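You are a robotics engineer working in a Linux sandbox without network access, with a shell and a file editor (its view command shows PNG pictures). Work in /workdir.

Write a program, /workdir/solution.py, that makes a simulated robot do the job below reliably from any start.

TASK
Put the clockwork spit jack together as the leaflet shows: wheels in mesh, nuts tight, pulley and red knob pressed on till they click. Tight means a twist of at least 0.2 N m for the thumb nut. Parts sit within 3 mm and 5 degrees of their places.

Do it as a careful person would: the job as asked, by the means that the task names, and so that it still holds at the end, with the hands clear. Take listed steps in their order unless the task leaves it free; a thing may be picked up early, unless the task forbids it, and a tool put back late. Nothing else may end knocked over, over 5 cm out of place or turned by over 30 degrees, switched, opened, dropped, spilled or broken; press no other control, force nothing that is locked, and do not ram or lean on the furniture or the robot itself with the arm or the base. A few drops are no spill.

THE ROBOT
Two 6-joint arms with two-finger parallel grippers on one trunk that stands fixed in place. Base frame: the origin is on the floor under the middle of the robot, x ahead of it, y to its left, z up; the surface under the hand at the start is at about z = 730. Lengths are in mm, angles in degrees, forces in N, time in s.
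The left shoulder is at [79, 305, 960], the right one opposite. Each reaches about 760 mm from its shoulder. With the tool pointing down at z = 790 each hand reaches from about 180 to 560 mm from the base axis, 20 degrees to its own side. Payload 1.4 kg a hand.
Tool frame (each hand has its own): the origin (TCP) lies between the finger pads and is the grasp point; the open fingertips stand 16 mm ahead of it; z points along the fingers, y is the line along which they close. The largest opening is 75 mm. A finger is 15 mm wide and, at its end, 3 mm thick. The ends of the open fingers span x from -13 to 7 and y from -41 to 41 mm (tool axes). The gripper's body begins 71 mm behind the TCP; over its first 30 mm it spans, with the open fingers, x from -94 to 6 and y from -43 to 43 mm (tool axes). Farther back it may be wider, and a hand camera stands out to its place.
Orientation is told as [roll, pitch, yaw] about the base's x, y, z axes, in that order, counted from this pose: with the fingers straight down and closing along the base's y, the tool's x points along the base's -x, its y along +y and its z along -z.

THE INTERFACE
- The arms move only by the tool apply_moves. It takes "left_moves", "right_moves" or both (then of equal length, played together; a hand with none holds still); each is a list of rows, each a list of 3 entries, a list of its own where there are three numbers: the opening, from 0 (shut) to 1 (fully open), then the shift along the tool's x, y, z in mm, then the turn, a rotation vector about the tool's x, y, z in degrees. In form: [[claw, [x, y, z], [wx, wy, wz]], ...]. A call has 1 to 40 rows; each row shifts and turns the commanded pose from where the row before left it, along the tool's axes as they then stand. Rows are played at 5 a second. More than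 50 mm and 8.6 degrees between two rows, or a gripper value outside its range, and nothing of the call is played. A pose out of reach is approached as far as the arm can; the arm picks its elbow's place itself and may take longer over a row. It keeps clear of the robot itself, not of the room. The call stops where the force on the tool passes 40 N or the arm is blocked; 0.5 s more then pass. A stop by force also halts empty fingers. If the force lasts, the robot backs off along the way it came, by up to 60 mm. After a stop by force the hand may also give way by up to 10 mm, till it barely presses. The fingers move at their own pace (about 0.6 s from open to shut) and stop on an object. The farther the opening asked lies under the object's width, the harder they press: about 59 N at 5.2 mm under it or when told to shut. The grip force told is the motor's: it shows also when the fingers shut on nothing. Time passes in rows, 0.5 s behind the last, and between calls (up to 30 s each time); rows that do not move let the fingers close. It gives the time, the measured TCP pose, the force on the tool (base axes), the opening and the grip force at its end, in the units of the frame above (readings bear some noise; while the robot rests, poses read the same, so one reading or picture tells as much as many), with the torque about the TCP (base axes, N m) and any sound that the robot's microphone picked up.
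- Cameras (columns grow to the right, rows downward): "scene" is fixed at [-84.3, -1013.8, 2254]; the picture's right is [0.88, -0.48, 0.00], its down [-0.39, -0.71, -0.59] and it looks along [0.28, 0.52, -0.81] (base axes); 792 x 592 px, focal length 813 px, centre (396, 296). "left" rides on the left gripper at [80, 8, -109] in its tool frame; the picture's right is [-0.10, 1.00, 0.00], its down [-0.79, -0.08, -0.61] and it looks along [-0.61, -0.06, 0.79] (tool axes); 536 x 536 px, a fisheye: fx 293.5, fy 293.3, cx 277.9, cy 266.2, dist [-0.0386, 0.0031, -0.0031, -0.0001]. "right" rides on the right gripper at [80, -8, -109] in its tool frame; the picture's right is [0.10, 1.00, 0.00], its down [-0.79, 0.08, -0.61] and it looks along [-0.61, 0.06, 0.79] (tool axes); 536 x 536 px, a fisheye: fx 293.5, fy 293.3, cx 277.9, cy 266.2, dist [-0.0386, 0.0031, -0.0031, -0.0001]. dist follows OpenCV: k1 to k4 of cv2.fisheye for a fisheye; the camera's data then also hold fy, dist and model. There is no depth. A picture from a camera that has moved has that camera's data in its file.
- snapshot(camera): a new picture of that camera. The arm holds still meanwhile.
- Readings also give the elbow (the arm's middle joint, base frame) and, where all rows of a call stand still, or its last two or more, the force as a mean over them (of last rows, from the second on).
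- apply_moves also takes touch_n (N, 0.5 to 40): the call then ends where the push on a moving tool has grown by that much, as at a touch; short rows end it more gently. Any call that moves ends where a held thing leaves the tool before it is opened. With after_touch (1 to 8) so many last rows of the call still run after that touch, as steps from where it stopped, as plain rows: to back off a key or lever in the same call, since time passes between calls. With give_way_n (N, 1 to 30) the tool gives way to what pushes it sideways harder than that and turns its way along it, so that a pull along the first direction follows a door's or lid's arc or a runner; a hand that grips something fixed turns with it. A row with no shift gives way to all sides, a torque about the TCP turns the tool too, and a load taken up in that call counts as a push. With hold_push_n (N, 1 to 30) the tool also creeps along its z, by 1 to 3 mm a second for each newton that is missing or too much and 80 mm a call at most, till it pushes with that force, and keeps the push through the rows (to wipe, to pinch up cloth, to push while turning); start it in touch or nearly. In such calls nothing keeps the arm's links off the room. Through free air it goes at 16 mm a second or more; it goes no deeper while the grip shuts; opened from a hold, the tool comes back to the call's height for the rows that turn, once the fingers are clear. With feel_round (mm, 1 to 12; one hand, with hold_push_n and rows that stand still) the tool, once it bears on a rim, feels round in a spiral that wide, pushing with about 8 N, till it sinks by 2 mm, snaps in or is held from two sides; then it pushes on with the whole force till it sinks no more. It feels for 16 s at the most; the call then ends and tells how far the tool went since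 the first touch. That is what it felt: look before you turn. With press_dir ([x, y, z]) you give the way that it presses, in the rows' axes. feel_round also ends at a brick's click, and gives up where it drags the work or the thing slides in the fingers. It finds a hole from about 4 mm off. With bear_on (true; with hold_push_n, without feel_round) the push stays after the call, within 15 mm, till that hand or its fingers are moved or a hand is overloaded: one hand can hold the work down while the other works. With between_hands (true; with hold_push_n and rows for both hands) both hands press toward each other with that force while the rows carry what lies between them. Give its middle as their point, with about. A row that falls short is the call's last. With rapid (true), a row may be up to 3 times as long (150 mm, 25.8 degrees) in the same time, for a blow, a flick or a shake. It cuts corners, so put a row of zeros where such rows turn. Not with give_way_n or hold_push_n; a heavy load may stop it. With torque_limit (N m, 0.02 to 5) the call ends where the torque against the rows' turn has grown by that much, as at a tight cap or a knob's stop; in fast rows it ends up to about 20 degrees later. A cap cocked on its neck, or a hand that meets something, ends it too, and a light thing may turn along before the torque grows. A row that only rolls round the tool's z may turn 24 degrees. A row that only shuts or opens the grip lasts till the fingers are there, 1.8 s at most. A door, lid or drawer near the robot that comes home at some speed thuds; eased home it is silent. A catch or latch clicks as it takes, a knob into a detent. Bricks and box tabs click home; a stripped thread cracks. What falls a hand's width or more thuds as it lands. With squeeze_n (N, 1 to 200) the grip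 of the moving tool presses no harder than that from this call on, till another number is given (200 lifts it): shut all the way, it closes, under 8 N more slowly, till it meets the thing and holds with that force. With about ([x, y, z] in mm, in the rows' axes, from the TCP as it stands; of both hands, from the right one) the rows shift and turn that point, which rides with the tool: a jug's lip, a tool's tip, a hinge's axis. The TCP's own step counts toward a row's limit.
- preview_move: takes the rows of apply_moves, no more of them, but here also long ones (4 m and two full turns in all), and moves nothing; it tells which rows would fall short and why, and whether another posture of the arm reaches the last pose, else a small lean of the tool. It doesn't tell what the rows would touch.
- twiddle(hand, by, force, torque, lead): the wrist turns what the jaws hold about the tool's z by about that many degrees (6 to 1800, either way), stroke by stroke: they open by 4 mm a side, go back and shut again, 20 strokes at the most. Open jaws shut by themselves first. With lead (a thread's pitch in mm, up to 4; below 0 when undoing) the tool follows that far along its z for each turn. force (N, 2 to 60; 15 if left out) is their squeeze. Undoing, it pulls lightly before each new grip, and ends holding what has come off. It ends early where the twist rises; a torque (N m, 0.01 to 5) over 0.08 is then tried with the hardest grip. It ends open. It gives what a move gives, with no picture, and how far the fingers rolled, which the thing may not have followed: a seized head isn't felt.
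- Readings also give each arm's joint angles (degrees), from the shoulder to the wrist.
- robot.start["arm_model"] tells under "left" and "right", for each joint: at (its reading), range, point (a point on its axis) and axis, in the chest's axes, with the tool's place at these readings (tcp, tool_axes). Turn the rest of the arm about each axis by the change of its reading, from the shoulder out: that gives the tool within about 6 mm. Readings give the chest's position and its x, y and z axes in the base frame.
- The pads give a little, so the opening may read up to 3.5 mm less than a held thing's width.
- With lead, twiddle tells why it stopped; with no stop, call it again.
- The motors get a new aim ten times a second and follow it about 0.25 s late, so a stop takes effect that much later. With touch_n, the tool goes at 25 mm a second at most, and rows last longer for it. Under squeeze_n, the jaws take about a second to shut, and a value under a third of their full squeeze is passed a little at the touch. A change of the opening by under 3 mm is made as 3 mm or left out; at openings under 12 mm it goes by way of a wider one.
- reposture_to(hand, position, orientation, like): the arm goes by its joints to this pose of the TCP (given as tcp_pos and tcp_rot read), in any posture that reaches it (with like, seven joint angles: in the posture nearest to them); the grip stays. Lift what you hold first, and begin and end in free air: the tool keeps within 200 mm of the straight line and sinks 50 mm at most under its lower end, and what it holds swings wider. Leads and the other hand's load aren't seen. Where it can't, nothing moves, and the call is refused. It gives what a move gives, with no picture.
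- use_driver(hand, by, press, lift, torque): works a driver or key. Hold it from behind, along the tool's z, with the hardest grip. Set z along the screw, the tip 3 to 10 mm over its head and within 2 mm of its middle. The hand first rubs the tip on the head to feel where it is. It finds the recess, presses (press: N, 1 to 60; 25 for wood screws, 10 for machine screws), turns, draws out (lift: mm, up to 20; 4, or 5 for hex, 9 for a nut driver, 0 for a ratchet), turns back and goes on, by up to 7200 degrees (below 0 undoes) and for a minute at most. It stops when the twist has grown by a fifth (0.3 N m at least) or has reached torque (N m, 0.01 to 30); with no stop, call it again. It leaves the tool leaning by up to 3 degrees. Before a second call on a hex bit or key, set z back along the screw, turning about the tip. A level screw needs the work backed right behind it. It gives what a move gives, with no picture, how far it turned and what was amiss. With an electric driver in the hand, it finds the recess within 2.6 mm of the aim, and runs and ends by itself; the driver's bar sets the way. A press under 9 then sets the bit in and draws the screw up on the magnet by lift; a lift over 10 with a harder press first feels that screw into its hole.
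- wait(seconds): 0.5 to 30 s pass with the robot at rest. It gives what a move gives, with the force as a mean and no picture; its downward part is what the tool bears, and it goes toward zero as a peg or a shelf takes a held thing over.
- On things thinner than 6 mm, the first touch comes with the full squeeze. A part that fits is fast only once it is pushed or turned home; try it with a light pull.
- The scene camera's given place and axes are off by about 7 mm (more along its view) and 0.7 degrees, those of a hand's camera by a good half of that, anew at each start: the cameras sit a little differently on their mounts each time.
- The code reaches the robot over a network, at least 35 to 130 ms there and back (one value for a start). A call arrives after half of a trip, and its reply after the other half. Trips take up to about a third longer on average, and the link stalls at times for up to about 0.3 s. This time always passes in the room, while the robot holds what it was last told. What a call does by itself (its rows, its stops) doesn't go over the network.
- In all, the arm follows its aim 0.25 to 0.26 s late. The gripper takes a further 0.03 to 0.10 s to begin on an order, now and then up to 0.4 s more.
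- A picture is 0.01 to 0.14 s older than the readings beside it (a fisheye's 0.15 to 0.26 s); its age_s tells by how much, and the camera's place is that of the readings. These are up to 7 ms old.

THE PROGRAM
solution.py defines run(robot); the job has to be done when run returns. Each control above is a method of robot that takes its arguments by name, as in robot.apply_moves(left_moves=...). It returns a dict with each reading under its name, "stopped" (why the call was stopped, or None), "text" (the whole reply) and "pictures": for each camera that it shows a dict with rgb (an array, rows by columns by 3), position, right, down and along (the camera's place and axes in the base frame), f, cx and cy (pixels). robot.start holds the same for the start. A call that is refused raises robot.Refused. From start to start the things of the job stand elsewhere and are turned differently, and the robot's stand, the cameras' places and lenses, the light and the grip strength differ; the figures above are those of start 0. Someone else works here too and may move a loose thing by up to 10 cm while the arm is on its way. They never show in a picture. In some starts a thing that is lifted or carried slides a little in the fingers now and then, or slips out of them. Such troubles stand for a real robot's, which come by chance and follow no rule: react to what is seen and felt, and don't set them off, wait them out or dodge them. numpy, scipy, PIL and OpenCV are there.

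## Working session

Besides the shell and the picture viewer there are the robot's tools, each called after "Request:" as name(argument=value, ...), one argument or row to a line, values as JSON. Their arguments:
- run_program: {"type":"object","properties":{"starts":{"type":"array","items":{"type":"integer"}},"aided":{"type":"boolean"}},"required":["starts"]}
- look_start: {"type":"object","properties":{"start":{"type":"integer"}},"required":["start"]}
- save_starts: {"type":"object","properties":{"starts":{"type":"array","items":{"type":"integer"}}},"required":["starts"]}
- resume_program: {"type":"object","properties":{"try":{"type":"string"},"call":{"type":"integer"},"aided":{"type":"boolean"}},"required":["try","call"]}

Start 0 reads:
clock: 0.0
left_tcp_pos: [304.8, 383.1, 962.9]
left_tcp_rot: [0.6, 0.8, 0.2]
left_wrist_force: [0.1, -0.1, -0.2]
left_torque: [0.0, 0.05, 0.0]
left_gripper_width: 75.1
left_gripper_force: 0.2
left_joint angles: [-15.7, 7.0, 0.0, 101.3, 72.4, 90.8, -15.4]
left_elbow: [110.0, 314.1, 1222.1]
right_tcp_pos: [308.5, -246.5, 986.7]
right_tcp_rot: [0.5, -0.4, 0.1]
right_wrist_force: [0.5, -0.8, 0.0]
right_torque: [0.01, -0.01, 0.01]
right_gripper_width: 75.1
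right_gripper_force: 0.1
right_joint angles: [10.1, 5.1, 0.0, 97.7, 76.8, 89.5, 10.0]
right_elbow: [103.0, -292.0, 1222.9]
chest position: [0.0, 0.0, 960.0]
chest axes: [[1.0, 0.0, 0.0], [0.0, 1.0, 0.0], [0.0, 0.0, 1.0]]
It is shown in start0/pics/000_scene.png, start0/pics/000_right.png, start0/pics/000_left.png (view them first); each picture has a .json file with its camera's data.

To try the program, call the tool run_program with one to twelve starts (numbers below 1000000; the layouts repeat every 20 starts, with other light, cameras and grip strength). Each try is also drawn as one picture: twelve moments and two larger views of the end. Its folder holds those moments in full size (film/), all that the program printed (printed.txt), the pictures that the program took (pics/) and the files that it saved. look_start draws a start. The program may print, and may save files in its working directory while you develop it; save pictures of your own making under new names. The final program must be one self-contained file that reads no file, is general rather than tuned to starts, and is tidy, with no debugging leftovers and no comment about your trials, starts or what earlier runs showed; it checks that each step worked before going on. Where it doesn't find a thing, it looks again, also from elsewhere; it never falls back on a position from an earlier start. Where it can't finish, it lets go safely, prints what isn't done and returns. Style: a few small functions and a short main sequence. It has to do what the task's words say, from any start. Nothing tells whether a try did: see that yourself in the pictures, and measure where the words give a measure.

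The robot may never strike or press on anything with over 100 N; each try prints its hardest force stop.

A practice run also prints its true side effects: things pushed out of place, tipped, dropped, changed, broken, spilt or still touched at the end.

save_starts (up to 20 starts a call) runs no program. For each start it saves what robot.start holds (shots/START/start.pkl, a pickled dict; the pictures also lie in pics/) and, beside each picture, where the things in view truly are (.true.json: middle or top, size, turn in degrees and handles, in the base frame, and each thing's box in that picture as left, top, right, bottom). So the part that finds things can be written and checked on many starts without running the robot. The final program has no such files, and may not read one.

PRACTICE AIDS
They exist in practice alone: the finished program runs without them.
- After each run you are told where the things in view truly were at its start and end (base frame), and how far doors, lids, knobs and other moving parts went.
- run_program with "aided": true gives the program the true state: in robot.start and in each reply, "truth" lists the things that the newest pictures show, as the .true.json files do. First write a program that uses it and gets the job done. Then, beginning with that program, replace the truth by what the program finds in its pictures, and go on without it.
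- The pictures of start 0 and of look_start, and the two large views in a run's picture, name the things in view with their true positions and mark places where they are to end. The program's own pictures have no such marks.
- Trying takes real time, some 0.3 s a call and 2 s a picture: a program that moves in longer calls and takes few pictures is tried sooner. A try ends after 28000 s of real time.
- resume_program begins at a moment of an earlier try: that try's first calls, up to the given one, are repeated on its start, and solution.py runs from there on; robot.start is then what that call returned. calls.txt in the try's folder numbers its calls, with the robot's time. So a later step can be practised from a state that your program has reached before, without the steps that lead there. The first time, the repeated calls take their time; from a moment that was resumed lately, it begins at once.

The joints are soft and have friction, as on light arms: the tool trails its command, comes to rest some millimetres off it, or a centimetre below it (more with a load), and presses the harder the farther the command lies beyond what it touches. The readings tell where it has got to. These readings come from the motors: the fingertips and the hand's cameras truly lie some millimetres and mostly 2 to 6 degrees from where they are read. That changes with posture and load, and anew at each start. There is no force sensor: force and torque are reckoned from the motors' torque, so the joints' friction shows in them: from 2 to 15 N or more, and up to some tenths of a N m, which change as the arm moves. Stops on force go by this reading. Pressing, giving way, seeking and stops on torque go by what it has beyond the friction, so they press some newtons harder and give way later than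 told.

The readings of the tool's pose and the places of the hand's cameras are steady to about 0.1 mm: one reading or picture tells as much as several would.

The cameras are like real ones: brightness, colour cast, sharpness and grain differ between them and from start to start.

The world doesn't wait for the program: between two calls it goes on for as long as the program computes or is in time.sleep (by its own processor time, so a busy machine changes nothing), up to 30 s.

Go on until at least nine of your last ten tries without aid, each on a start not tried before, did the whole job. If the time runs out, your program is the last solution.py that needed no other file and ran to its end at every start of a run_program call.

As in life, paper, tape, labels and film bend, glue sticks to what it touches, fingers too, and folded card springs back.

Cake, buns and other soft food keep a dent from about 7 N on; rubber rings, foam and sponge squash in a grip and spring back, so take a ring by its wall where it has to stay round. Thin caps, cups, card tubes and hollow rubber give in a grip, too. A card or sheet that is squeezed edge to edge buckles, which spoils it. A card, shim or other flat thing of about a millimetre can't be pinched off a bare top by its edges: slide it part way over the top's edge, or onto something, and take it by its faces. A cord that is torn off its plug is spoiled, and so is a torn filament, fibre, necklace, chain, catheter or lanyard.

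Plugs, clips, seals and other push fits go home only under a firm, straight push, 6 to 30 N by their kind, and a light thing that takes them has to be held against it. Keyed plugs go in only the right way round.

```bash
cd /workdir; ls -laR . | head -50; nproc; free -g; python3 -V; pip list 2>/dev/null
```

```text
.:
total 16
drwxr-xr-x  4 agent agent 4096 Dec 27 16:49 .
drwxr-xr-x 22 root  root  4096 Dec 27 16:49 ..
drwxr-xr-x  2 agent agent 4096 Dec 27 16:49 pics
drwxr-xr-x  3 agent agent 4096 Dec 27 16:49 start0

./pics:
total 8
drwxr-xr-x 2 agent agent 4096 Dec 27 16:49 .
drwxr-xr-x 4 agent agent 4096 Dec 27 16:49 ..

./start0:
total 12
drwxr-xr-x 3 agent agent 4096 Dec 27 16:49 .
drwxr-xr-x 4 agent agent 4096 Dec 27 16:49 ..
drwxr-xr-x 2 agent agent 4096 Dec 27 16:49 pics

./start0/pics:
total 1564
drwxr-xr-x 2 agent agent   4096 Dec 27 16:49 .
drwxr-xr-x 3 agent agent   4096 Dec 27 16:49 ..
-rw-r--r-- 1 agent agent    274 Jan  1  1970 000_left.json
-rw-r--r-- 1 agent agent 431050 Jan  1  1970 000_left.png
-rw-r--r-- 1 agent agent    274 Jan  1  1970 000_right.json
-rw-r--r-- 1 agent agent 446666 Jan  1  1970 000_right.png
-rw-r--r-- 1 agent agent    197 Jan  1  1970 000_scene.json
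-rw-r--r-- 1 agent agent 693962 Jan  1  1970 000_scene.png
2
               total        used        free      shared  buff/cache   available
Mem:               3           0           3           0           0           3
Swap:              0           0           0
Python 3.13.15
```

View /workdir/start0/pics/000_scene.png

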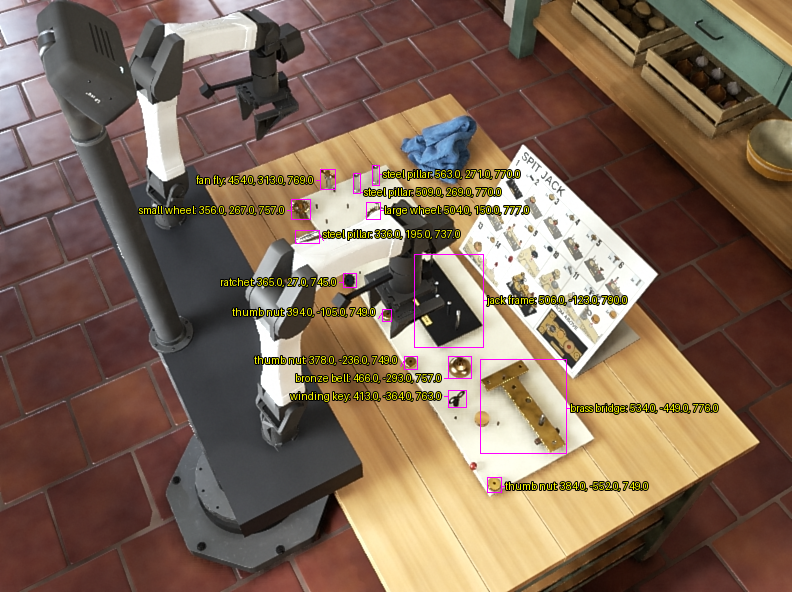

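View /workdir/start0/pics/000_right.png

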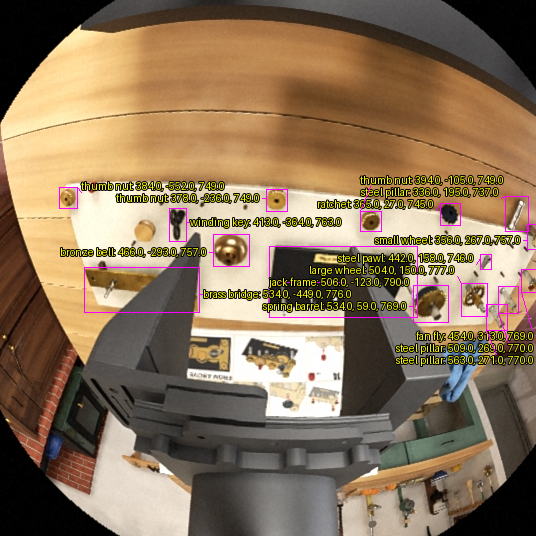

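View /workdir/start0/pics/000_left.png

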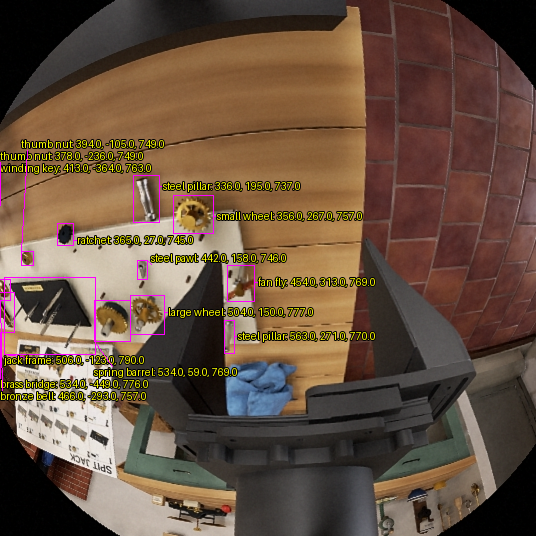

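Request:
save_starts(
  starts=[0,1,2,3,4,5,6,7,8,9,10,11,12,13,14,15,16,17,18,19],
)

```text
shots/0: start.pkl, pics/000_scene.true.json, pics/000_right.true.json, pics/000_left.true.json
shots/1: start.pkl, pics/000_scene.true.json, pics/000_right.true.json, pics/000_left.true.json
shots/2: start.pkl, pics/000_scene.true.json, pics/000_right.true.json, pics/000_left.true.json
shots/3: start.pkl, pics/000_scene.true.json, pics/000_right.true.json, pics/000_left.true.json
shots/4: start.pkl, pics/000_scene.true.json, pics/000_right.true.json, pics/000_left.true.json
shots/5: start.pkl, pics/000_scene.true.json, pics/000_right.true.json, pics/000_left.true.json
shots/6: start.pkl, pics/000_scene.true.json, pics/000_right.true.json, pics/000_left.true.json
shots/7: start.pkl, pics/000_scene.true.json, pics/000_right.true.json, pics/000_left.true.json
shots/8: start.pkl, pics/000_scene.true.json, pics/000_right.true.json, pics/000_left.true.json
shots/9: start.pkl, pics/000_scene.true.json, pics/000_right.true.json, pics/000_left.true.json
shots/10: start.pkl, pics/000_scene.true.json, pics/000_right.true.json, pics/000_left.true.json
shots/11: start.pkl, pics/000_scene.true.json, pics/000_right.true.json, pics/000_left.true.json
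shots/12: start.pkl, pics/000_scene.true.json, pics/000_right.true.json, pics/000_left.true.json
shots/13: start.pkl, pics/000_scene.true.json, pics/000_right.true.json, pics/000_left.true.json
shots/14: start.pkl, pics/000_scene.true.json, pics/000_right.true.json, pics/000_left.true.json
shots/15: start.pkl, pics/000_scene.true.json, pics/000_right.true.json, pics/000_left.true.json
shots/16: start.pkl, pics/000_scene.true.json, pics/000_right.true.json, pics/000_left.true.json
shots/17: start.pkl, pics/000_scene.true.json, pics/000_right.true.json, pics/000_left.true.json
shots/18: start.pkl, pics/000_scene.true.json, pics/000_right.true.json, pics/000_left.true.json
shots/19: start.pkl, pics/000_scene.true.json, pics/000_right.true.json, pics/000_left.true.json
```

```bash
cd /workdir; cat start0/pics/*.json; python3 -c "
import cv2, numpy, scipy, PIL; print(cv2.__version__, numpy.__version__, scipy.__version__, PIL.__version__)"; python3 -c "import matplotlib" ; python3 -c "import torch"; python3 -c "import sklearn"; python3 -c "import numba"; which gcc g++ cc
```

```text
{"position": [226.4, 389.3, 1072.5], "right": [0.0934, 0.9956, 0.008], "down": [0.7967, -0.0796, 0.5991], "along": [0.5971, -0.0497, -0.8006], "f": 293.5, "cx": 277.9, "cy": 266.2, "fy": 293.3, "dist": [-0.0386, 0.0031, -0.0031, -0.0001], "model": "fisheye", "age_s": 0.168}{"position": [226.9, -254.5, 1095.6], "right": [-0.0988, 0.995, 0.0085], "down": [0.7838, 0.0726, 0.6168], "along": [0.6131, 0.0675, -0.7871], "f": 293.5, "cx": 277.9, "cy": 266.2, "fy": 293.3, "dist": [-0.0386, 0.0031, -0.0031, -0.0001], "model": "fisheye", "age_s": 0.222}{"position": [-84.3, -1013.8, 2254.0], "right": [0.8772, -0.4801, 0.0], "down": [-0.3885, -0.7099, -0.5875], "along": [0.282, 0.5154, -0.8092], "f": 813.3, "cx":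 396.0, "cy": 296.0, "age_s": 0.077}4.12.0 2.3.5 1.16.1 12.3.0Traceback (most recent call last):
  File "<string>", line 1, in <module>
    import matplotlib
ModuleNotFoundError: No module named 'matplotlib'
Traceback (most recent call last):
  File "<string>", line 1, in <module>
    import torch
ModuleNotFoundError: No module named 'torch'
Traceback (most recent call last):
  File "<string>", line 1, in <module>
    import sklearn
ModuleNotFoundError: No module named 'sklearn'
Traceback (most recent call last):
  File "<string>", line 1, in <module>
    import numba
ModuleNotFoundError: No module named 'numba'
which: no gcc in (/usr/local/sbin:/usr/local/bin:/usr/sbin:/usr/bin:/sbin:/bin)
which: no g++ in (/usr/local/sbin:/usr/local/bin:/usr/sbin:/usr/bin:/sbin:/bin)
which: no cc in (/usr/local/sbin:/usr/local/bin:/usr/sbin:/usr/bin:/sbin:/bin)
```

```bash
cd /workdir; ls -R shots/0; cat shots/0/pics/000_scene.true.json; echo; cat shots/0/pics/000_right.true.json; python3 -c "
import pickle
d=pickle.load(open('shots/0/start.pkl','rb'))
for k,v in d.items():
    if k=='pictures':
        for c,p in v.items(): print(c,{a:(b if a!='rgb' else b.shape) for a,b in p.items()})
    else: print(k,repr(v))
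"
```

```text
shots/0:
pics
start.pkl

shots/0/pics:
000_left.json
000_left.png
000_left.true.json
000_right.json
000_right.png
000_right.true.json
000_scene.json
000_scene.png
000_scene.true.json
{"time_s": 0.0, "things": [{"name": "jack frame", "centre": [506.0, -123.0, 790.0], "size": [216.0, 116.0, 95.0], "yaw": -90.0, "tilt": 0, "foot_top_z": [742.0, 837.0], "box": [414, 254, 483, 347]}, {"name": "spring barrel", "centre": [534.0, 59.0, 769.0], "size": [68.0, 68.0, 55.0], "yaw": 95.0, "tilt": 0, "foot_top_z": [742.0, 797.0]}, {"name": "large wheel", "centre": [504.0, 150.0, 777.0], "size": [56.0, 55.0, 71.0], "yaw": 170.0, "tilt": 0, "foot_top_z": [742.0, 813.0], "box": [366, 202, 380, 219]}, {"name": "small wheel", "centre": [356.0, 267.0, 757.0], "size": [48.0, 47.0, 55.0], "yaw": 138.0, "tilt": 0, "foot_top_z": [730.0, 785.0], "box": [291, 199, 310, 219]}, {"name": "fan fly", "centre": [454.0, 313.0, 769.0], "size": [42.0, 21.0, 55.0], "yaw": -59.0, "tilt": 0, "foot_top_z": [742.0, 797.0], "box": [320, 169, 335, 189]}, {"name": "steel pillar", "centre": [509.0, 269.0, 770.0], "size": [16.0, 16.0, 56.0], "yaw": 65.0, "tilt": 0, "foot_top_z": [742.0, 798.0], "box": [353, 173, 360, 193]}, {"name": "steel pillar", "centre": [563.0, 271.0, 770.0], "size": [16.0, 16.0, 56.0], "yaw": -155.0, "tilt": 0, "foot_top_z": [742.0, 798.0], "box": [372, 165, 379, 185]}, {"name": "steel pillar", "centre": [336.0, 195.0, 737.0], "size": [16.0, 16.0, 56.0], "yaw": -91.0, "tilt": 90, "foot_top_z": [727.0, 748.0], "box": [295, 230, 319, 243]}, {"name": "brass bridge", "centre": [534.0, -449.0, 776.0], "size": [206.0, 104.0, 45.0], "yaw": -90.0, "tilt": 0, "foot_top_z": [754.0, 799.0], "box": [480, 359, 566, 453]}, {"name": "ratchet", "centre": [365.0, 27.0, 745.0], "size": [31.0, 31.0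, 9.0], "yaw": -48.0, "tilt": 48, "foot_top_z": [726.0, 764.0], "box": [343, 273, 356, 287]}, {"name": "steel pawl", "centre": [442.0, 158.0, 746.0], "size": [28.0, 13.0, 9.0], "yaw": -13.0, "tilt": 0, "foot_top_z": [742.0, 751.0]}, {"name": "winding key", "centre": [413.0, -364.0, 763.0], "size": [45.0, 13.0, 42.0], "yaw": -173.0, "tilt": 0, "foot_top_z": [742.0, 784.0], "box": [448, 390, 466, 407]}, {"name": "bronze bell", "centre": [466.0, -293.0, 757.0], "size": [50.0, 50.0, 30.0], "yaw": -90.0, "tilt": 0, "foot_top_z": [742.0, 772.0], "box": [448, 356, 471, 378]}, {"name": "thumb nut", "centre": [378.0, -236.0, 749.0], "size": [26.0, 26.0, 15.0], "yaw": -47.0, "tilt": 0, "foot_top_z": [742.0, 757.0], "box": [404, 356, 417, 369]}, {"name": "thumb nut", "centre": [384.0, -552.0, 749.0], "size": [26.0, 26.0, 15.0], "yaw": -147.0, "tilt": 0, "foot_top_z": [742.0, 757.0], "box": [487, 477, 501, 492]}, {"name": "thumb nut", "centre": [394.0, -105.0, 749.0], "size": [26.0, 26.0, 15.0], "yaw": 161.0, "tilt": 0, "foot_top_z": [742.0, 757.0], "box": [382, 309, 391, 321]}]}
{"time_s": 0.0, "things": [{"name": "jack frame", "centre": [506.0, -123.0, 790.0], "size": [216.0, 116.0, 95.0], "yaw": -90.0, "tilt": 0, "foot_top_z": [742.0, 837.0], "box": [269, 246, 417, 317]}, {"name": "spring barrel", "centre": [534.0, 59.0, 769.0], "size": [68.0, 68.0, 55.0], "yaw": 95.0, "tilt": 0, "foot_top_z": [742.0, 797.0], "box": [413, 285, 448, 322]}, {"name": "large wheel", "centre": [504.0, 150.0, 777.0], "size": [56.0, 55.0, 71.0], "yaw": 170.0, "tilt": 0, "foot_top_z": [742.0, 813.0], "box": [461, 283, 487, 316]}, {"name": "small wheel", "centre": [356.0, 267.0, 757.0], "size": [48.0, 47.0, 55.0], "yaw": 138.0, "tilt": 0, "foot_top_z": [730.0, 785.0], "box": [527, 224, 548, 249]}, {"name":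 "fan fly", "centre": [454.0, 313.0, 769.0], "size": [42.0, 21.0, 55.0], "yaw": -59.0, "tilt": 0, "foot_top_z": [742.0, 797.0], "box": [521, 269, 543, 292]}, {"name": "steel pillar", "centre": [509.0, 269.0, 770.0], "size": [16.0, 16.0, 56.0], "yaw": 65.0, "tilt": 0, "foot_top_z": [742.0, 798.0], "box": [498, 286, 518, 313]}, {"name": "steel pillar", "centre": [563.0, 271.0, 770.0], "size": [16.0, 16.0, 56.0], "yaw": -155.0, "tilt": 0, "foot_top_z": [742.0, 798.0], "box": [486, 304, 507, 330]}, {"name": "steel pillar", "centre": [336.0, 195.0, 737.0], "size": [16.0, 16.0, 56.0], "yaw": -91.0, "tilt": 90, "foot_top_z": [727.0, 748.0], "box": [505, 196, 528, 231]}, {"name": "brass bridge", "centre": [534.0, -449.0, 776.0], "size": [206.0, 104.0, 45.0], "yaw": -90.0, "tilt": 0, "foot_top_z": [754.0, 799.0], "box": [84, 267, 199, 312]}, {"name": "ratchet", "centre": [365.0, 27.0, 745.0], "size": [31.0, 31.0, 9.0], "yaw": -48.0, "tilt": 48, "foot_top_z": [726.0, 764.0], "box": [440, 203, 460, 225]}, {"name": "steel pawl", "centre": [442.0, 158.0, 746.0], "size": [28.0, 13.0, 9.0], "yaw": -13.0, "tilt": 0, "foot_top_z": [742.0, 751.0], "box": [480, 254, 491, 269]}, {"name": "winding key", "centre": [413.0, -364.0, 763.0], "size": [45.0, 13.0, 42.0], "yaw": -173.0, "tilt": 0, "foot_top_z": [742.0, 784.0], "box": [169, 208, 186, 241]}, {"name": "bronze bell", "centre": [466.0, -293.0, 757.0], "size": [50.0, 50.0, 30.0], "yaw": -90.0, "tilt": 0, "foot_top_z": [742.0, 772.0], "box": [213, 234, 249, 266]}, {"name": "thumb nut", "centre": [378.0, -236.0, 749.0], "size": [26.0, 26.0, 15.0], "yaw": -47.0, "tilt": 0, "foot_top_z": [742.0, 757.0], "box": [266, 189, 287, 211]}, {"name": "thumb nut", "centre": [384.0, -552.0, 749.0], "size": [26.0, 26.0, 15.0], "yaw": -147.0, "tilt": 0, "foot_top_z":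 [742.0, 757.0], "box": [59, 187, 77, 208]}, {"name": "thumb nut", "centre": [394.0, -105.0, 749.0], "size": [26.0, 26.0, 15.0], "yaw": 161.0, "tilt": 0, "foot_top_z": [742.0, 757.0], "box": [360, 211, 381, 231]}]}stopped None
text 'clock: 0.0\nleft_tcp_pos: [304.8, 383.1, 962.9]\nleft_tcp_rot: [0.6, 0.8, 0.2]\nleft_wrist_force: [0.1, -0.1, -0.2]\nleft_torque: [0.0, 0.05, 0.0]\nleft_gripper_width: 75.1\nleft_gripper_force: 0.2\nleft_joint angles: [-15.7, 7.0, 0.0, 101.3, 72.4, 90.8, -15.4]\nleft_elbow: [110.0, 314.1, 1222.1]\nright_tcp_pos: [308.5, -246.5, 986.7]\nright_tcp_rot: [0.5, -0.4, 0.1]\nright_wrist_force: [0.5, -0.8, 0.0]\nright_torque: [0.01, -0.01, 0.01]\nright_gripper_width: 75.1\nright_gripper_force: 0.1\nright_joint angles: [10.1, 5.1, 0.0, 97.7, 76.8, 89.5, 10.0]\nright_elbow: [103.0, -292.0, 1222.9]\nchest position: [0.0, 0.0, 960.0]\nchest axes: [[1.0, 0.0, 0.0], [0.0, 1.0, 0.0], [0.0, 0.0, 1.0]]'
clock 0.0
left_tcp_pos [304.8, 383.1, 962.9]
left_tcp_rot [0.6, 0.8, 0.2]
left_wrist_force [0.1, -0.1, -0.2]
left_torque [0.0, 0.05, 0.0]
left_gripper_width 75.1
left_gripper_force 0.2
left_joint angles [-15.7, 7.0, 0.0, 101.3, 72.4, 90.8, -15.4]
left_elbow [110.0, 314.1, 1222.1]
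right_tcp_pos [308.5, -246.5, 986.7]
right_tcp_rot [0.5, -0.4, 0.1]
right_wrist_force [0.5, -0.8, 0.0]
right_torque [0.01, -0.01, 0.01]
right_gripper_width 75.1
right_gripper_force 0.1
right_joint angles [10.1, 5.1, 0.0, 97.7, 76.8, 89.5, 10.0]
right_elbow [103.0, -292.0, 1222.9]
chest position [0.0, 0.0, 960.0]
chest axes [[1.0, 0.0, 0.0], [0.0, 1.0, 0.0], [0.0, 0.0, 1.0]]
scene {'position': array([  -84.3, -1013.8,  2254. ]), 'right': array([ 0.8772, -0.4801,  0.    ]), 'down': array([-0.3885, -0.7099, -0.5875]), 'along': array([ 0.282 ,  0.5154, -0.8092]), 'f': 813.3, 'cx': 396.0, 'cy': 296.0, 'age_s': 0.077, 'rgb': (592, 792, 3)}
right {'position': array([ 226.9, -254.5, 1095.6]), 'right': array([-0.0988,  0.995 ,  0.0085]), 'down': array([0.7838, 0.0726, 0.6168]), 'along': array([ 0.6131,  0.0675, -0.7871]), 'f': 293.5, 'cx': 277.9, 'cy': 266.2, 'fy': 293.3, 'dist': array([-0.0386,  0.0031, -0.0031, -0.0001]), 'model': 'fisheye', 'age_s': 0.222, 'rgb': (536, 536, 3)}
left {'position': array([ 226.4,  389.3, 1072.5]), 'right': array([0.0934, 0.9956, 0.008 ]), 'down': array([ 0.7967, -0.0796,  0.5991]), 'along': array([ 0.5971, -0.0497, -0.8006]), 'f': 293.5, 'cx': 277.9, 'cy': 266.2, 'fy': 293.3, 'dist': array([-0.0386,  0.0031, -0.0031, -0.0001]), 'model': 'fisheye', 'age_s': 0.168, 'rgb': (536, 536, 3)}
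arm_model {'left': {'at': [-15.68, 6.96, 0.0, 101.28, 72.41, 90.75, -15.43], 'range': [[-148.0, 173.0], [-88.0, 118.0], [0.0, 0.0], [2.0, 175.0], [-88.0, 88.0], [2.0, 178.0], [-118.0, 118.0]], 'point': [[60.0, 300.0, -40.9], [79.3, 305.4, 0.0], [79.3, 305.4, 0.0], [110.1, 314.0, 262.1], [352.2, 382.0, 242.4], [389.4, 392.5, 167.9], [350.9, 382.1, 133.1]], 'axis': [[0.0, 0.0, -1.0], [-0.2702, 0.9628, 0.0], [0.0, 0.0, 0.0], [-0.2702, 0.9628, 0.0], [-0.2702, 0.9628, 0.0], [0.9627, 0.2702, -0.0113], [0.0144, -0.0096, 0.9999]], 'slides': [False, False, False, False, False, False, False], 'tcp': [305.0, 383.2, 2.7], 'tool_axes': [[-0.9999, -0.0043, 0.0144], [-0.0041, 0.9999, 0.0097], [-0.0144, 0.0096, -0.9999]]}, 'right': {'at': [10.13, 5.06, 0.0, 97.69, 76.79, 89.54, 10.04], 'range': [[-148.0, 173.0], [-88.0, 118.0], [0.0, 0.0], [2.0, 175.0], [-88.0, 88.0], [2.0, 178.0], [-118.0, 118.0]], 'point': [[60.0, -300.0, -40.9], [79.7, -296.5, 0.0], [79.7, -296.5, 0.0], [102.6, -292.4, 263.0], [350.9, -248.0, 267.4], [390.4, -241.0, 193.7], [351.7, -247.6, 158.1]], 'axis': [[0.0, 0.0, 1.0], [-0.1759, 0.9844, 0.0], [0.0, 0.0, 0.0], [-0.1759, 0.9844, 0.0], [-0.1759, 0.9844, 0.0], [-0.9844, -0.1759, -0.008], [0.0064, 0.0093, -0.9999]], 'slides': [False, False, False, False, False, False, False], 'tcp': [308.5, -246.4, 26.8], 'tool_axes': [[-1.0, -0.0015, -0.0064], [-0.0016, 1.0, 0.0093], [0.0064, 0.0093, -0.9999]]}}
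```

View /workdir/shots/0/pics/000_scene.png

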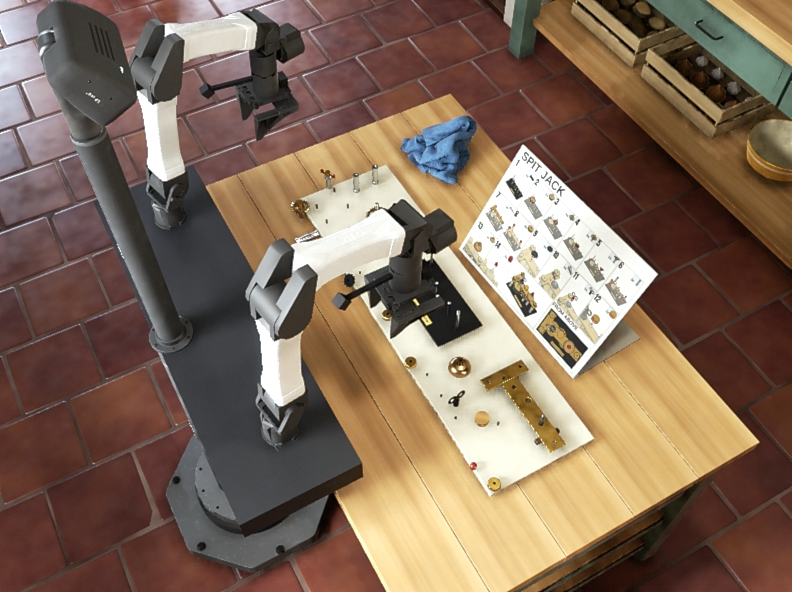

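```bash
cd /workdir; mkdir -p v; cat > summ.py <<'E'
import json,glob
for s in range(20):
    th={}
    for c in ['scene','left','right']:
        for t in json.load(open(f'shots/{s}/pics/000_{c}.true.json'))['things']:
            th[(t['name'],tuple(t['centre']))]=t
    print('start',s)
    print('  '+'; '.join(f"{k[0]} {[int(x) for x in k[1]]} y{int(t['yaw'])}"+(f" T{t['tilt']}" if t['tilt'] else '') for k,t in th.items()))
E
python3 summ.py; python3 - <<'E'
from PIL import Image
W=Image.new('RGB',(4*450,5*400))
for s in range(20):
    im=Image.open(f'/workdir/shots/{s}/pics/000_scene.png').crop((250,120,700,520))
    W.paste(im,((s%4)*450,(s//4)*400))
W.save('/workdir/v/all.png')
E
```

```text
start 0
  jack frame [506, -123, 790] y-90; spring barrel [534, 59, 769] y95; large wheel [504, 150, 777] y170; small wheel [356, 267, 757] y138; fan fly [454, 313, 769] y-59; steel pillar [509, 269, 770] y65; steel pillar [563, 271, 770] y-155; steel pillar [336, 195, 737] y-91 T90; brass bridge [534, -449, 776] y-90; ratchet [365, 27, 745] y-48 T48; steel pawl [442, 158, 746] y-13; winding key [413, -364, 763] y-173; bronze bell [466, -293, 757] y-90; thumb nut [378, -236, 749] y-47; thumb nut [384, -552, 749] y-147; thumb nut [394, -105, 749] y161
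start 1
  jack frame [576, 194, 790] y87; spring barrel [570, 363, 769] y-173; large wheel [474, 625, 766] y-105; small wheel [618, 475, 769] y92; fan fly [427, 269, 769] y142; steel pillar [382, 573, 737] y-90 T90; steel pillar [408, 533, 758] y79; steel pillar [499, 444, 770] y3; brass bridge [584, -149, 776] y-90; ratchet [546, 549, 746] y139; steel pawl [470, 118, 746] y179; winding key [496, -19, 763] y46; bronze bell [440, 180, 757] y-22; thumb nut [497, -110, 749] y-172; thumb nut [423, -106, 749] y66; thumb nut [430, 78, 749] y178
start 2
  jack frame [556, 27, 790] y-90; spring barrel [616, 216, 769] y-46; large wheel [519, 297, 777] y-90; small wheel [420, 345, 769] y-72; fan fly [461, 243, 769] y-71; steel pillar [456, 93, 770] y-90; steel pillar [609, 309, 770] y-137; steel pillar [385, 248, 737] y93 T90; brass bridge [584, -299, 776] y-90; ratchet [422, 462, 746] y139; steel pawl [426, 61, 746] y9; winding key [467, -297, 763] y-143; bronze bell [516, -143, 757] y-90; thumb nut [407, 1, 740] y162 T27; thumb nut [411, -421, 740] y48 T30; thumb nut [444, -196, 751] y160 T10
start 3
  jack frame [506, -23, 790] y-90; spring barrel [519, 151, 769] y139; large wheel [443, 257, 777] y-45; small wheel [444, 337, 769] y-180; fan fly [542, 409, 769] y-144; steel pillar [519, 352, 770] y-171; steel pillar [563, 225, 770] y158; steel pillar [326, 278, 737] y-88 T90; brass bridge [534, -349, 776] y-90; ratchet [356, 337, 741] y-74 T26; steel pawl [385, 407, 746] y-30; winding key [379, -233, 763] y-82; bronze bell [389, -47, 757] y131; thumb nut [455, -371, 749] y-10; thumb nut [380, 52, 749] y75; thumb nut [453, -499, 737] y-103 T180
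start 4
  jack frame [606, -73, 790] y-90; spring barrel [629, 107, 769] y107; large wheel [569, 197, 777] y-90; small wheel [564, 279, 769] y-90; fan fly [472, 405, 739] y177 T83; steel pillar [434, 45, 737] y-92 T90; steel pillar [633, 302, 770] y62; steel pillar [427, 284, 737] y-89 T90; brass bridge [634, -399, 776] y-90; ratchet [491, 112, 746] y-154; steel pawl [479, 301, 746] y157; winding key [508, -495, 763] y-109; bronze bell [456, -49, 753] y115 T22; thumb nut [543, -223, 749] y105; thumb nut [474, -131, 749] y-5; thumb nut [520, -359, 749] y-37
start 5
  jack frame [556, -23, 790] y-90; spring barrel [539, 155, 769] y-90; large wheel [599, 447, 758] y-15 T60; small wheel [606, 341, 769] y89; fan fly [631, 274, 769] y-4; steel pillar [422, 382, 770] y-6; steel pillar [522, 236, 770] y27; steel pillar [455, 61, 770] y148; brass bridge [584, -349, 776] y-90; ratchet [412, 134, 743] y-47 T34; steel pawl [614, 219, 746] y-86; winding key [482, -480, 751] y170; bronze bell [433, -94, 757] y-165; thumb nut [402, 39, 743] y91 T90; thumb nut [487, -259, 749] y100; thumb nut [479, -436, 749] y64
start 6
  jack frame [555, 76, 790] y-94; spring barrel [566, 237, 769] y180; large wheel [451, 363, 777] y-113; small wheel [629, 324, 769] y-56; fan fly [417, 453, 769] y124; steel pillar [432, 261, 770] y116; steel pillar [564, 485, 770] y-139; steel pillar [512, 465, 770] y160; brass bridge [580, -240, 776] y-90; ratchet [446, 158, 746] y20; steel pawl [600, 438, 746] y11; winding key [488, -264, 763] y104; bronze bell [512, -84, 757] y-90; thumb nut [404, 65, 740] y161 T30; thumb nut [426, 14, 749] y95; thumb nut [462, -185, 749] y77
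start 7
  jack frame [641, -74, 790] y88; spring barrel [673, 123, 769] y-6; large wheel [483, 195, 777] y94; small wheel [650, 276, 769] y128; fan fly [470, 340, 769] y171; steel pillar [646, 216, 770] y-46; steel pillar [572, 290, 770] y47; steel pillar [466, 3, 770] y78; brass bridge [625, -407, 776] y-90; ratchet [521, 292, 746] y101; steel pawl [485, -44, 746] y125; winding key [544, -152, 763] y94; bronze bell [476, -118, 757] y-41; thumb nut [445, -274, 743] y-87 T90; thumb nut [539, -42, 749] y-178; thumb nut [478, -220, 749] y28
start 8
  jack frame [556, -123, 790] y-90; spring barrel [564, 95, 769] y131; large wheel [433, 272, 777] y-33; small wheel [514, 229, 769] y-90; fan fly [557, 283, 769] y161; steel pillar [581, 237, 770] y89; steel pillar [510, 309, 770] y-89; steel pillar [624, 185, 770] y170; brass bridge [584, -449, 776] y-90; ratchet [432, 129, 746] y-145; steel pawl [429, -213, 746] y-47; winding key [447, -452, 763] y-16; bronze bell [440, -41, 757] y43; thumb nut [486, -288, 749] y13; thumb nut [424, -299, 749] y52; thumb nut [404, -356, 737] y-3
start 9
  jack frame [506, 127, 790] y-90; spring barrel [558, 306, 769] y-17; large wheel [362, 195, 766] y137; small wheel [457, 397, 769] y111; fan fly [448, 294, 769] y-60; steel pillar [471, 465, 770] y174; steel pillar [513, 575, 758] y-17; steel pillar [329, 382, 737] y89 T90; brass bridge [534, -199, 776] y-90; ratchet [403, 29, 746] y122; steel pawl [390, 320, 746] y20; winding key [371, -266, 763] y150; bronze bell [466, -43, 757] y-90; thumb nut [391, 91, 749] y-6; thumb nut [422, -329, 737] y63; thumb nut [452, -132, 749] y-157
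start 10
  jack frame [556, -84, 790] y-90; spring barrel [618, 103, 769] y108; large wheel [603, 209, 777] y12; small wheel [432, 259, 769] y-34; fan fly [576, 363, 758] y-75; steel pillar [528, 207, 770] y39; steel pillar [480, 104, 770] y-1; steel pillar [488, 189, 770] y127; brass bridge [584, -410, 776] y-90; ratchet [413, 100, 743] y35 T39; steel pawl [414, -109, 743] y-176 T45; winding key [406, -301, 751] y147; bronze bell [454, 16, 757] y-159; thumb nut [409, -426, 740] y95 T32; thumb nut [499, -292, 749] y-124; thumb nut [462, -461, 749] y-5
start 11
  jack frame [606, -73, 790] y-90; spring barrel [589, 105, 769] y-90; large wheel [544, 202, 777] y-15; small wheel [671, 207, 769] y-152; fan fly [642, 321, 769] y132; steel pillar [482, -120, 770] y-23; steel pillar [521, 66, 770] y-125; steel pillar [455, 67, 758] y74; brass bridge [634, -399, 776] y-90; ratchet [519, 339, 746] y-88; steel pawl [458, 117, 734] y-81; winding key [438, -487, 736] y-88 T100; bronze bell [566, -243, 757] y-90; thumb nut [497, 12, 749] y90; thumb nut [482, -61, 749] y180; thumb nut [499, -384, 749] y-144
start 12
  jack frame [506, 77, 790] y-90; spring barrel [551, 268, 769] y-80; large wheel [389, 194, 777] y-172; small wheel [477, 421, 769] y8; fan fly [541, 470, 769] y-167; steel pillar [384, 297, 770] y-72; steel pillar [413, 548, 737] y-1 T90; steel pillar [555, 512, 770] y-9; brass bridge [534, -249, 776] y-90; ratchet [391, 97, 746] y-155; steel pawl [533, 422, 746] y-47; winding key [445, -361, 763] y160; bronze bell [413, -108, 757] y85; thumb nut [359, -14, 740] y-73 T30; thumb nut [384, -174, 749] y-150; thumb nut [397, 44, 749] y72
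start 13
  jack frame [506, -23, 790] y-90; spring barrel [489, 155, 769] y-90; large wheel [469, 247, 777] y-90; small wheel [584, 221, 769] y133; fan fly [416, 355, 769] y105; steel pillar [401, 202, 770] y177; steel pillar [460, 414, 770] y67; steel pillar [474, 335, 770] y-135; brass bridge [534, -349, 776] y-90; ratchet [557, 315, 746] y-61; steel pawl [555, 374, 746] y53; winding key [426, -473, 751] y-156; bronze bell [466, -193, 757] y-90; thumb nut [359, -430, 740] y-80 T31; thumb nut [358, -108, 740] y75 T28; thumb nut [383, 22, 749] y-4
start 14
  jack frame [556, 27, 790] y-90; spring barrel [539, 205, 769] y-90; large wheel [591, 310, 777] y-24; small wheel [488, 308, 769] y19; fan fly [491, 477, 758] y-32; steel pillar [414, 474, 758] y72; steel pillar [459, 120, 770] y137; steel pillar [478, 171, 770] y-120; brass bridge [584, -299, 776] y-90; ratchet [571, 425, 746] y56; steel pawl [437, 43, 746] y-155; winding key [440, -449, 736] y20 T100; bronze bell [449, -98, 757] y9; thumb nut [493, -222, 749] y-136; thumb nut [404, -221, 737] y-1; thumb nut [457, -362, 749] y-105
start 15
  jack frame [565, 8, 790] y85; spring barrel [595, 195, 769] y-5; large wheel [519, 297, 777] y-90; small wheel [597, 472, 757] y24; fan fly [521, 229, 769] y-141; steel pillar [603, 304, 770] y-62; steel pillar [530, 147, 770] y-8; steel pillar [598, 410, 770] y179; brass bridge [584, -299, 776] y-90; ratchet [444, 64, 746] y-165; steel pawl [436, 249, 746] y82; winding key [406, -249, 751] y7; bronze bell [516, -143, 757] y-90; thumb nut [482, -275, 749] y53; thumb nut [408, -20, 740] y75 T29; thumb nut [490, -381, 749] y-147
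start 16
  jack frame [554, -10, 790] y4; spring barrel [535, 111, 769] y-17; large wheel [629, 278, 777] y-13; small wheel [464, 244, 769] y-175; fan fly [569, 402, 769] y35; steel pillar [410, 351, 758] y72; steel pillar [585, 338, 770] y123; steel pillar [603, 201, 770] y-26; brass bridge [584, -349, 776] y-90; ratchet [530, 270, 746] y97; steel pawl [496, 360, 746] y-32; winding key [408, -264, 751] y-89; bronze bell [491, -157, 757] y82; thumb nut [498, -289, 749] y-111; thumb nut [489, -482, 743] y-3 T90; thumb nut [404, -174, 743] y-90 T90
start 17
  jack frame [556, 177, 790] y-90; spring barrel [588, 355, 769] y13; large wheel [431, 624, 766] y70; small wheel [576, 563, 769] y13; fan fly [434, 268, 769] y-5; steel pillar [631, 466, 770] y-162; steel pillar [424, 550, 770] y151; steel pillar [492, 584, 770] y161; brass bridge [584, -149, 776] y-90; ratchet [441, 421, 746] y156; steel pawl [504, 328, 746] y-142; winding key [499, -49, 763] y-132; bronze bell [433, 174, 757] y-123; thumb nut [409, -25, 742] y16 T49; thumb nut [404, -100, 737] y-71; thumb nut [454, -218, 749] y12
start 18
  jack frame [556, -73, 790] y-90; spring barrel [598, 121, 769] y-154; large wheel [607, 221, 777] y-147; small wheel [497, 73, 769] y-86; fan fly [577, 338, 769] y-33; steel pillar [536, 287, 770] y-84; steel pillar [551, 380, 758] y100; steel pillar [501, 336, 770] y-118; brass bridge [584, -399, 776] y-90; ratchet [429, 114, 746] y-42; steel pawl [462, -142, 746] y-113; winding key [455, -545, 736] y179 T100; bronze bell [516, -243, 757] y-90; thumb nut [458, -277, 752] y-149 T37; thumb nut [453, -408, 749] y-178; thumb nut [446, -341, 749] y-90
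start 19
  jack frame [556, -23, 790] y-90; spring barrel [539, 155, 769] y-90; large wheel [466, 368, 777] y-92; small wheel [576, 326, 769] y-116; fan fly [597, 402, 769] y36; steel pillar [602, 202, 770] y-91; steel pillar [456, 218, 770] y143; steel pillar [475, 426, 758] y175; brass bridge [584, -349, 776] y-90; ratchet [442, 163, 746] y137; steel pawl [432, 33, 746] y-44; winding key [461, -450, 763] y155; bronze bell [478, -347, 757] y-98; thumb nut [428, -226, 749] y2; thumb nut [423, -129, 749] y166; thumb nut [409, -28, 742] y136 T49
```

View /workdir/v/all.png

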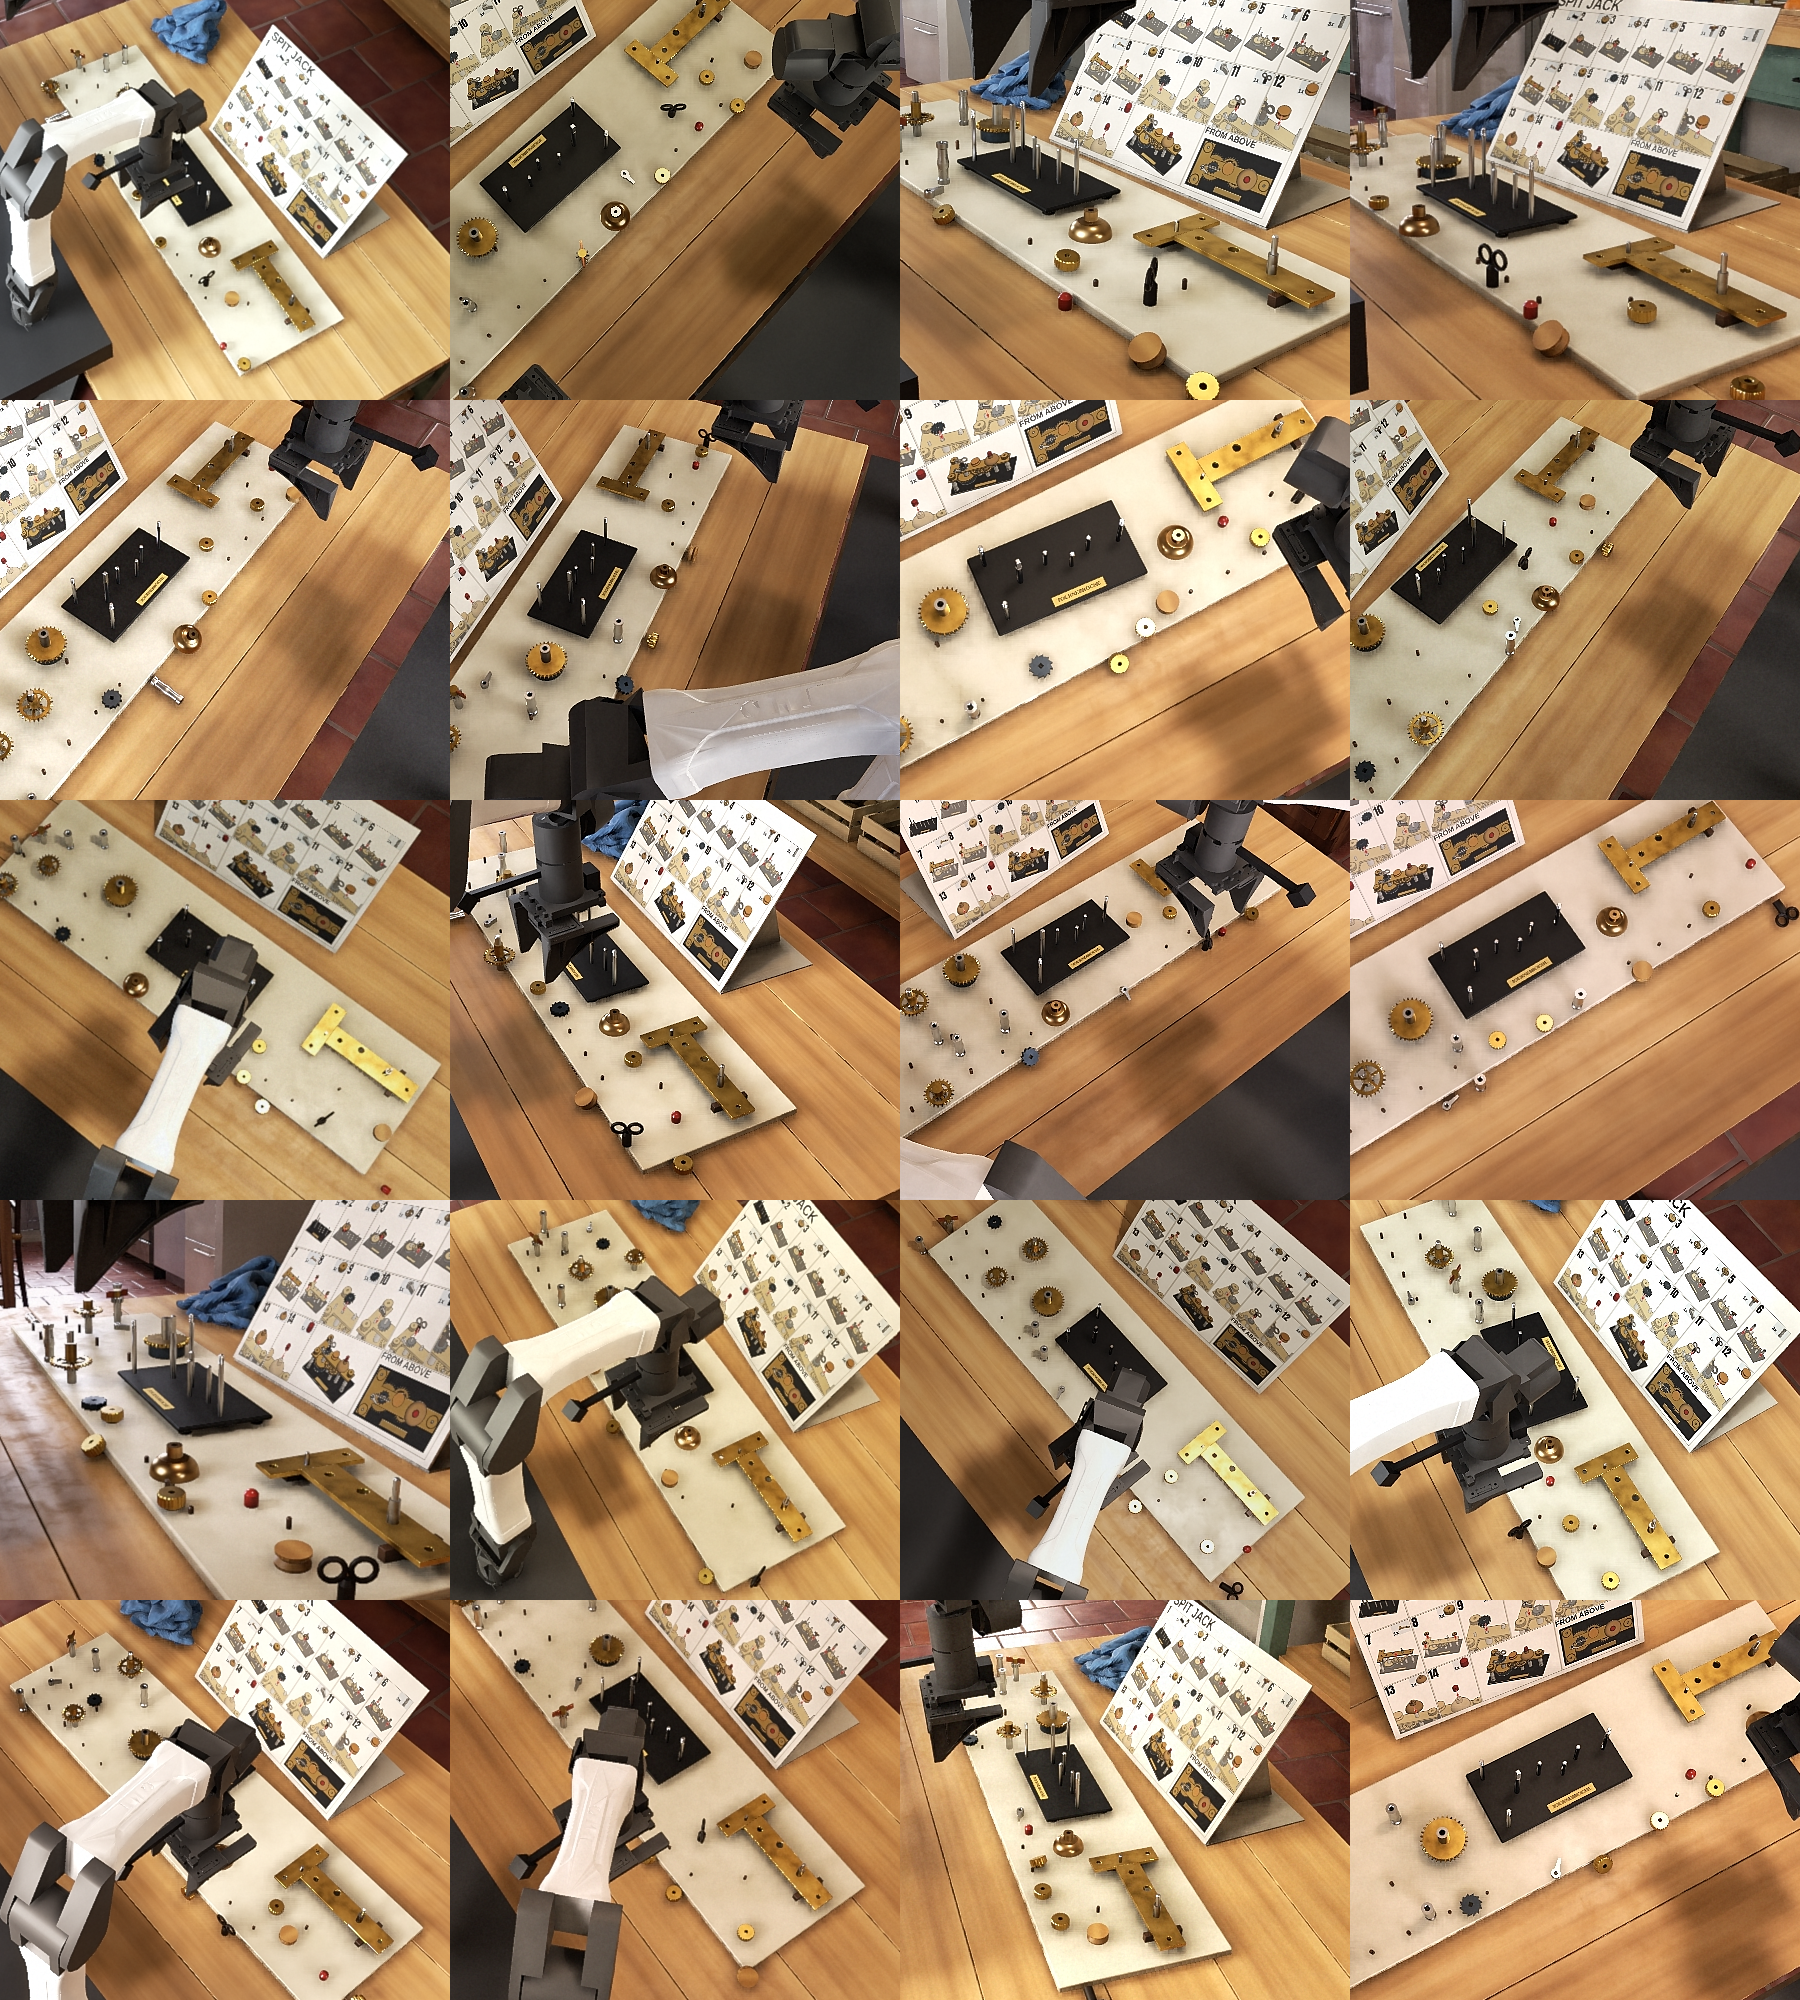

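```bash
cd /workdir; cat > base.py <<'E'
import numpy as np, cv2, pickle, time
from scipy.spatial.transform import Rotation as Rot
DOWN = np.diag([-1.0, 1.0, -1.0])
def rpy2R(r): return Rot.from_euler('xyz', r, degrees=True).as_matrix() @ DOWN
def R2rpy(R): return Rot.from_matrix(R @ DOWN.T).as_euler('xyz', degrees=True)
class Arm:
    def __init__(s, robot, side):
        s.robot, s.side = robot, side
        s.take(robot.start); s.cp, s.cR, s.claw = s.p.copy(), s.R.copy(), 1.0
    def take(s, r):
        s.r = r; s.p = np.array(r[s.side+'_tcp_pos']); s.R = rpy2R(r[s.side+'_tcp_rot']); s.F=np.array(r[s.side+'_wrist_force'])
    def rows(s, p, R, step=40., turn=8., claw=None, fromm=True):
        p0,R0 = (s.p,s.R) if fromm else (s.cp,s.cR)
        d = np.array(p)-p0; w = Rot.from_matrix(R0.T@R).as_rotvec()
        n = max(1,int(np.ceil(max(np.linalg.norm(d)/step, np.degrees(np.linalg.norm(w))/turn))))
        out=[]; Rk=R0
        for k in range(n):
            out.append([s.claw if claw is None else claw, list(Rk.T@d/n), list(np.degrees(w)/n)]); Rk=Rk@Rot.from_rotvec(w/n).as_matrix()
        return out
    def go(s,p,R,fromm=False,**k):
        rows=s.rows(p,R,fromm=fromm)
        r=s.robot.apply_moves(**{s.side+'_moves':rows},**k); s.take(r); s.cp,s.cR=np.array(p,float),R
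        print(s.side,'cmd',np.round(p,1),np.round(R2rpy(R),1),'got',s.p,r[s.side+'_tcp_rot'],'F',s.F,r['stopped'],r[s.side+'_joint angles'],list(r['pictures']), r['clock'])
        return r
E
cat base.py > solution.py; cat >> solution.py <<'E'
def run(robot):
    L,Rr=Arm(robot,'left'),Arm(robot,'right')
    a=Rr
    for p,rpy in [([450,-150,1000],[0,-20,0]),([520,-150,1000],[0,-20,0]),([600,-100,1000],[0,-20,0]),([620,-200,950],[0,-20,0]),([620,-100,950],[0,-20,0]),([620,0,950],[0,-20,0]),([630,0,1020],[0,-20,0]),([630,-100,1020],[0,-20,0]),([630,-200,1020],[0,-20,0])]:
        r=a.go(p,rpy2R(rpy))
        r=robot.snapshot(camera='right')
    print(r['text'])
E
```

```text
(no output)
```

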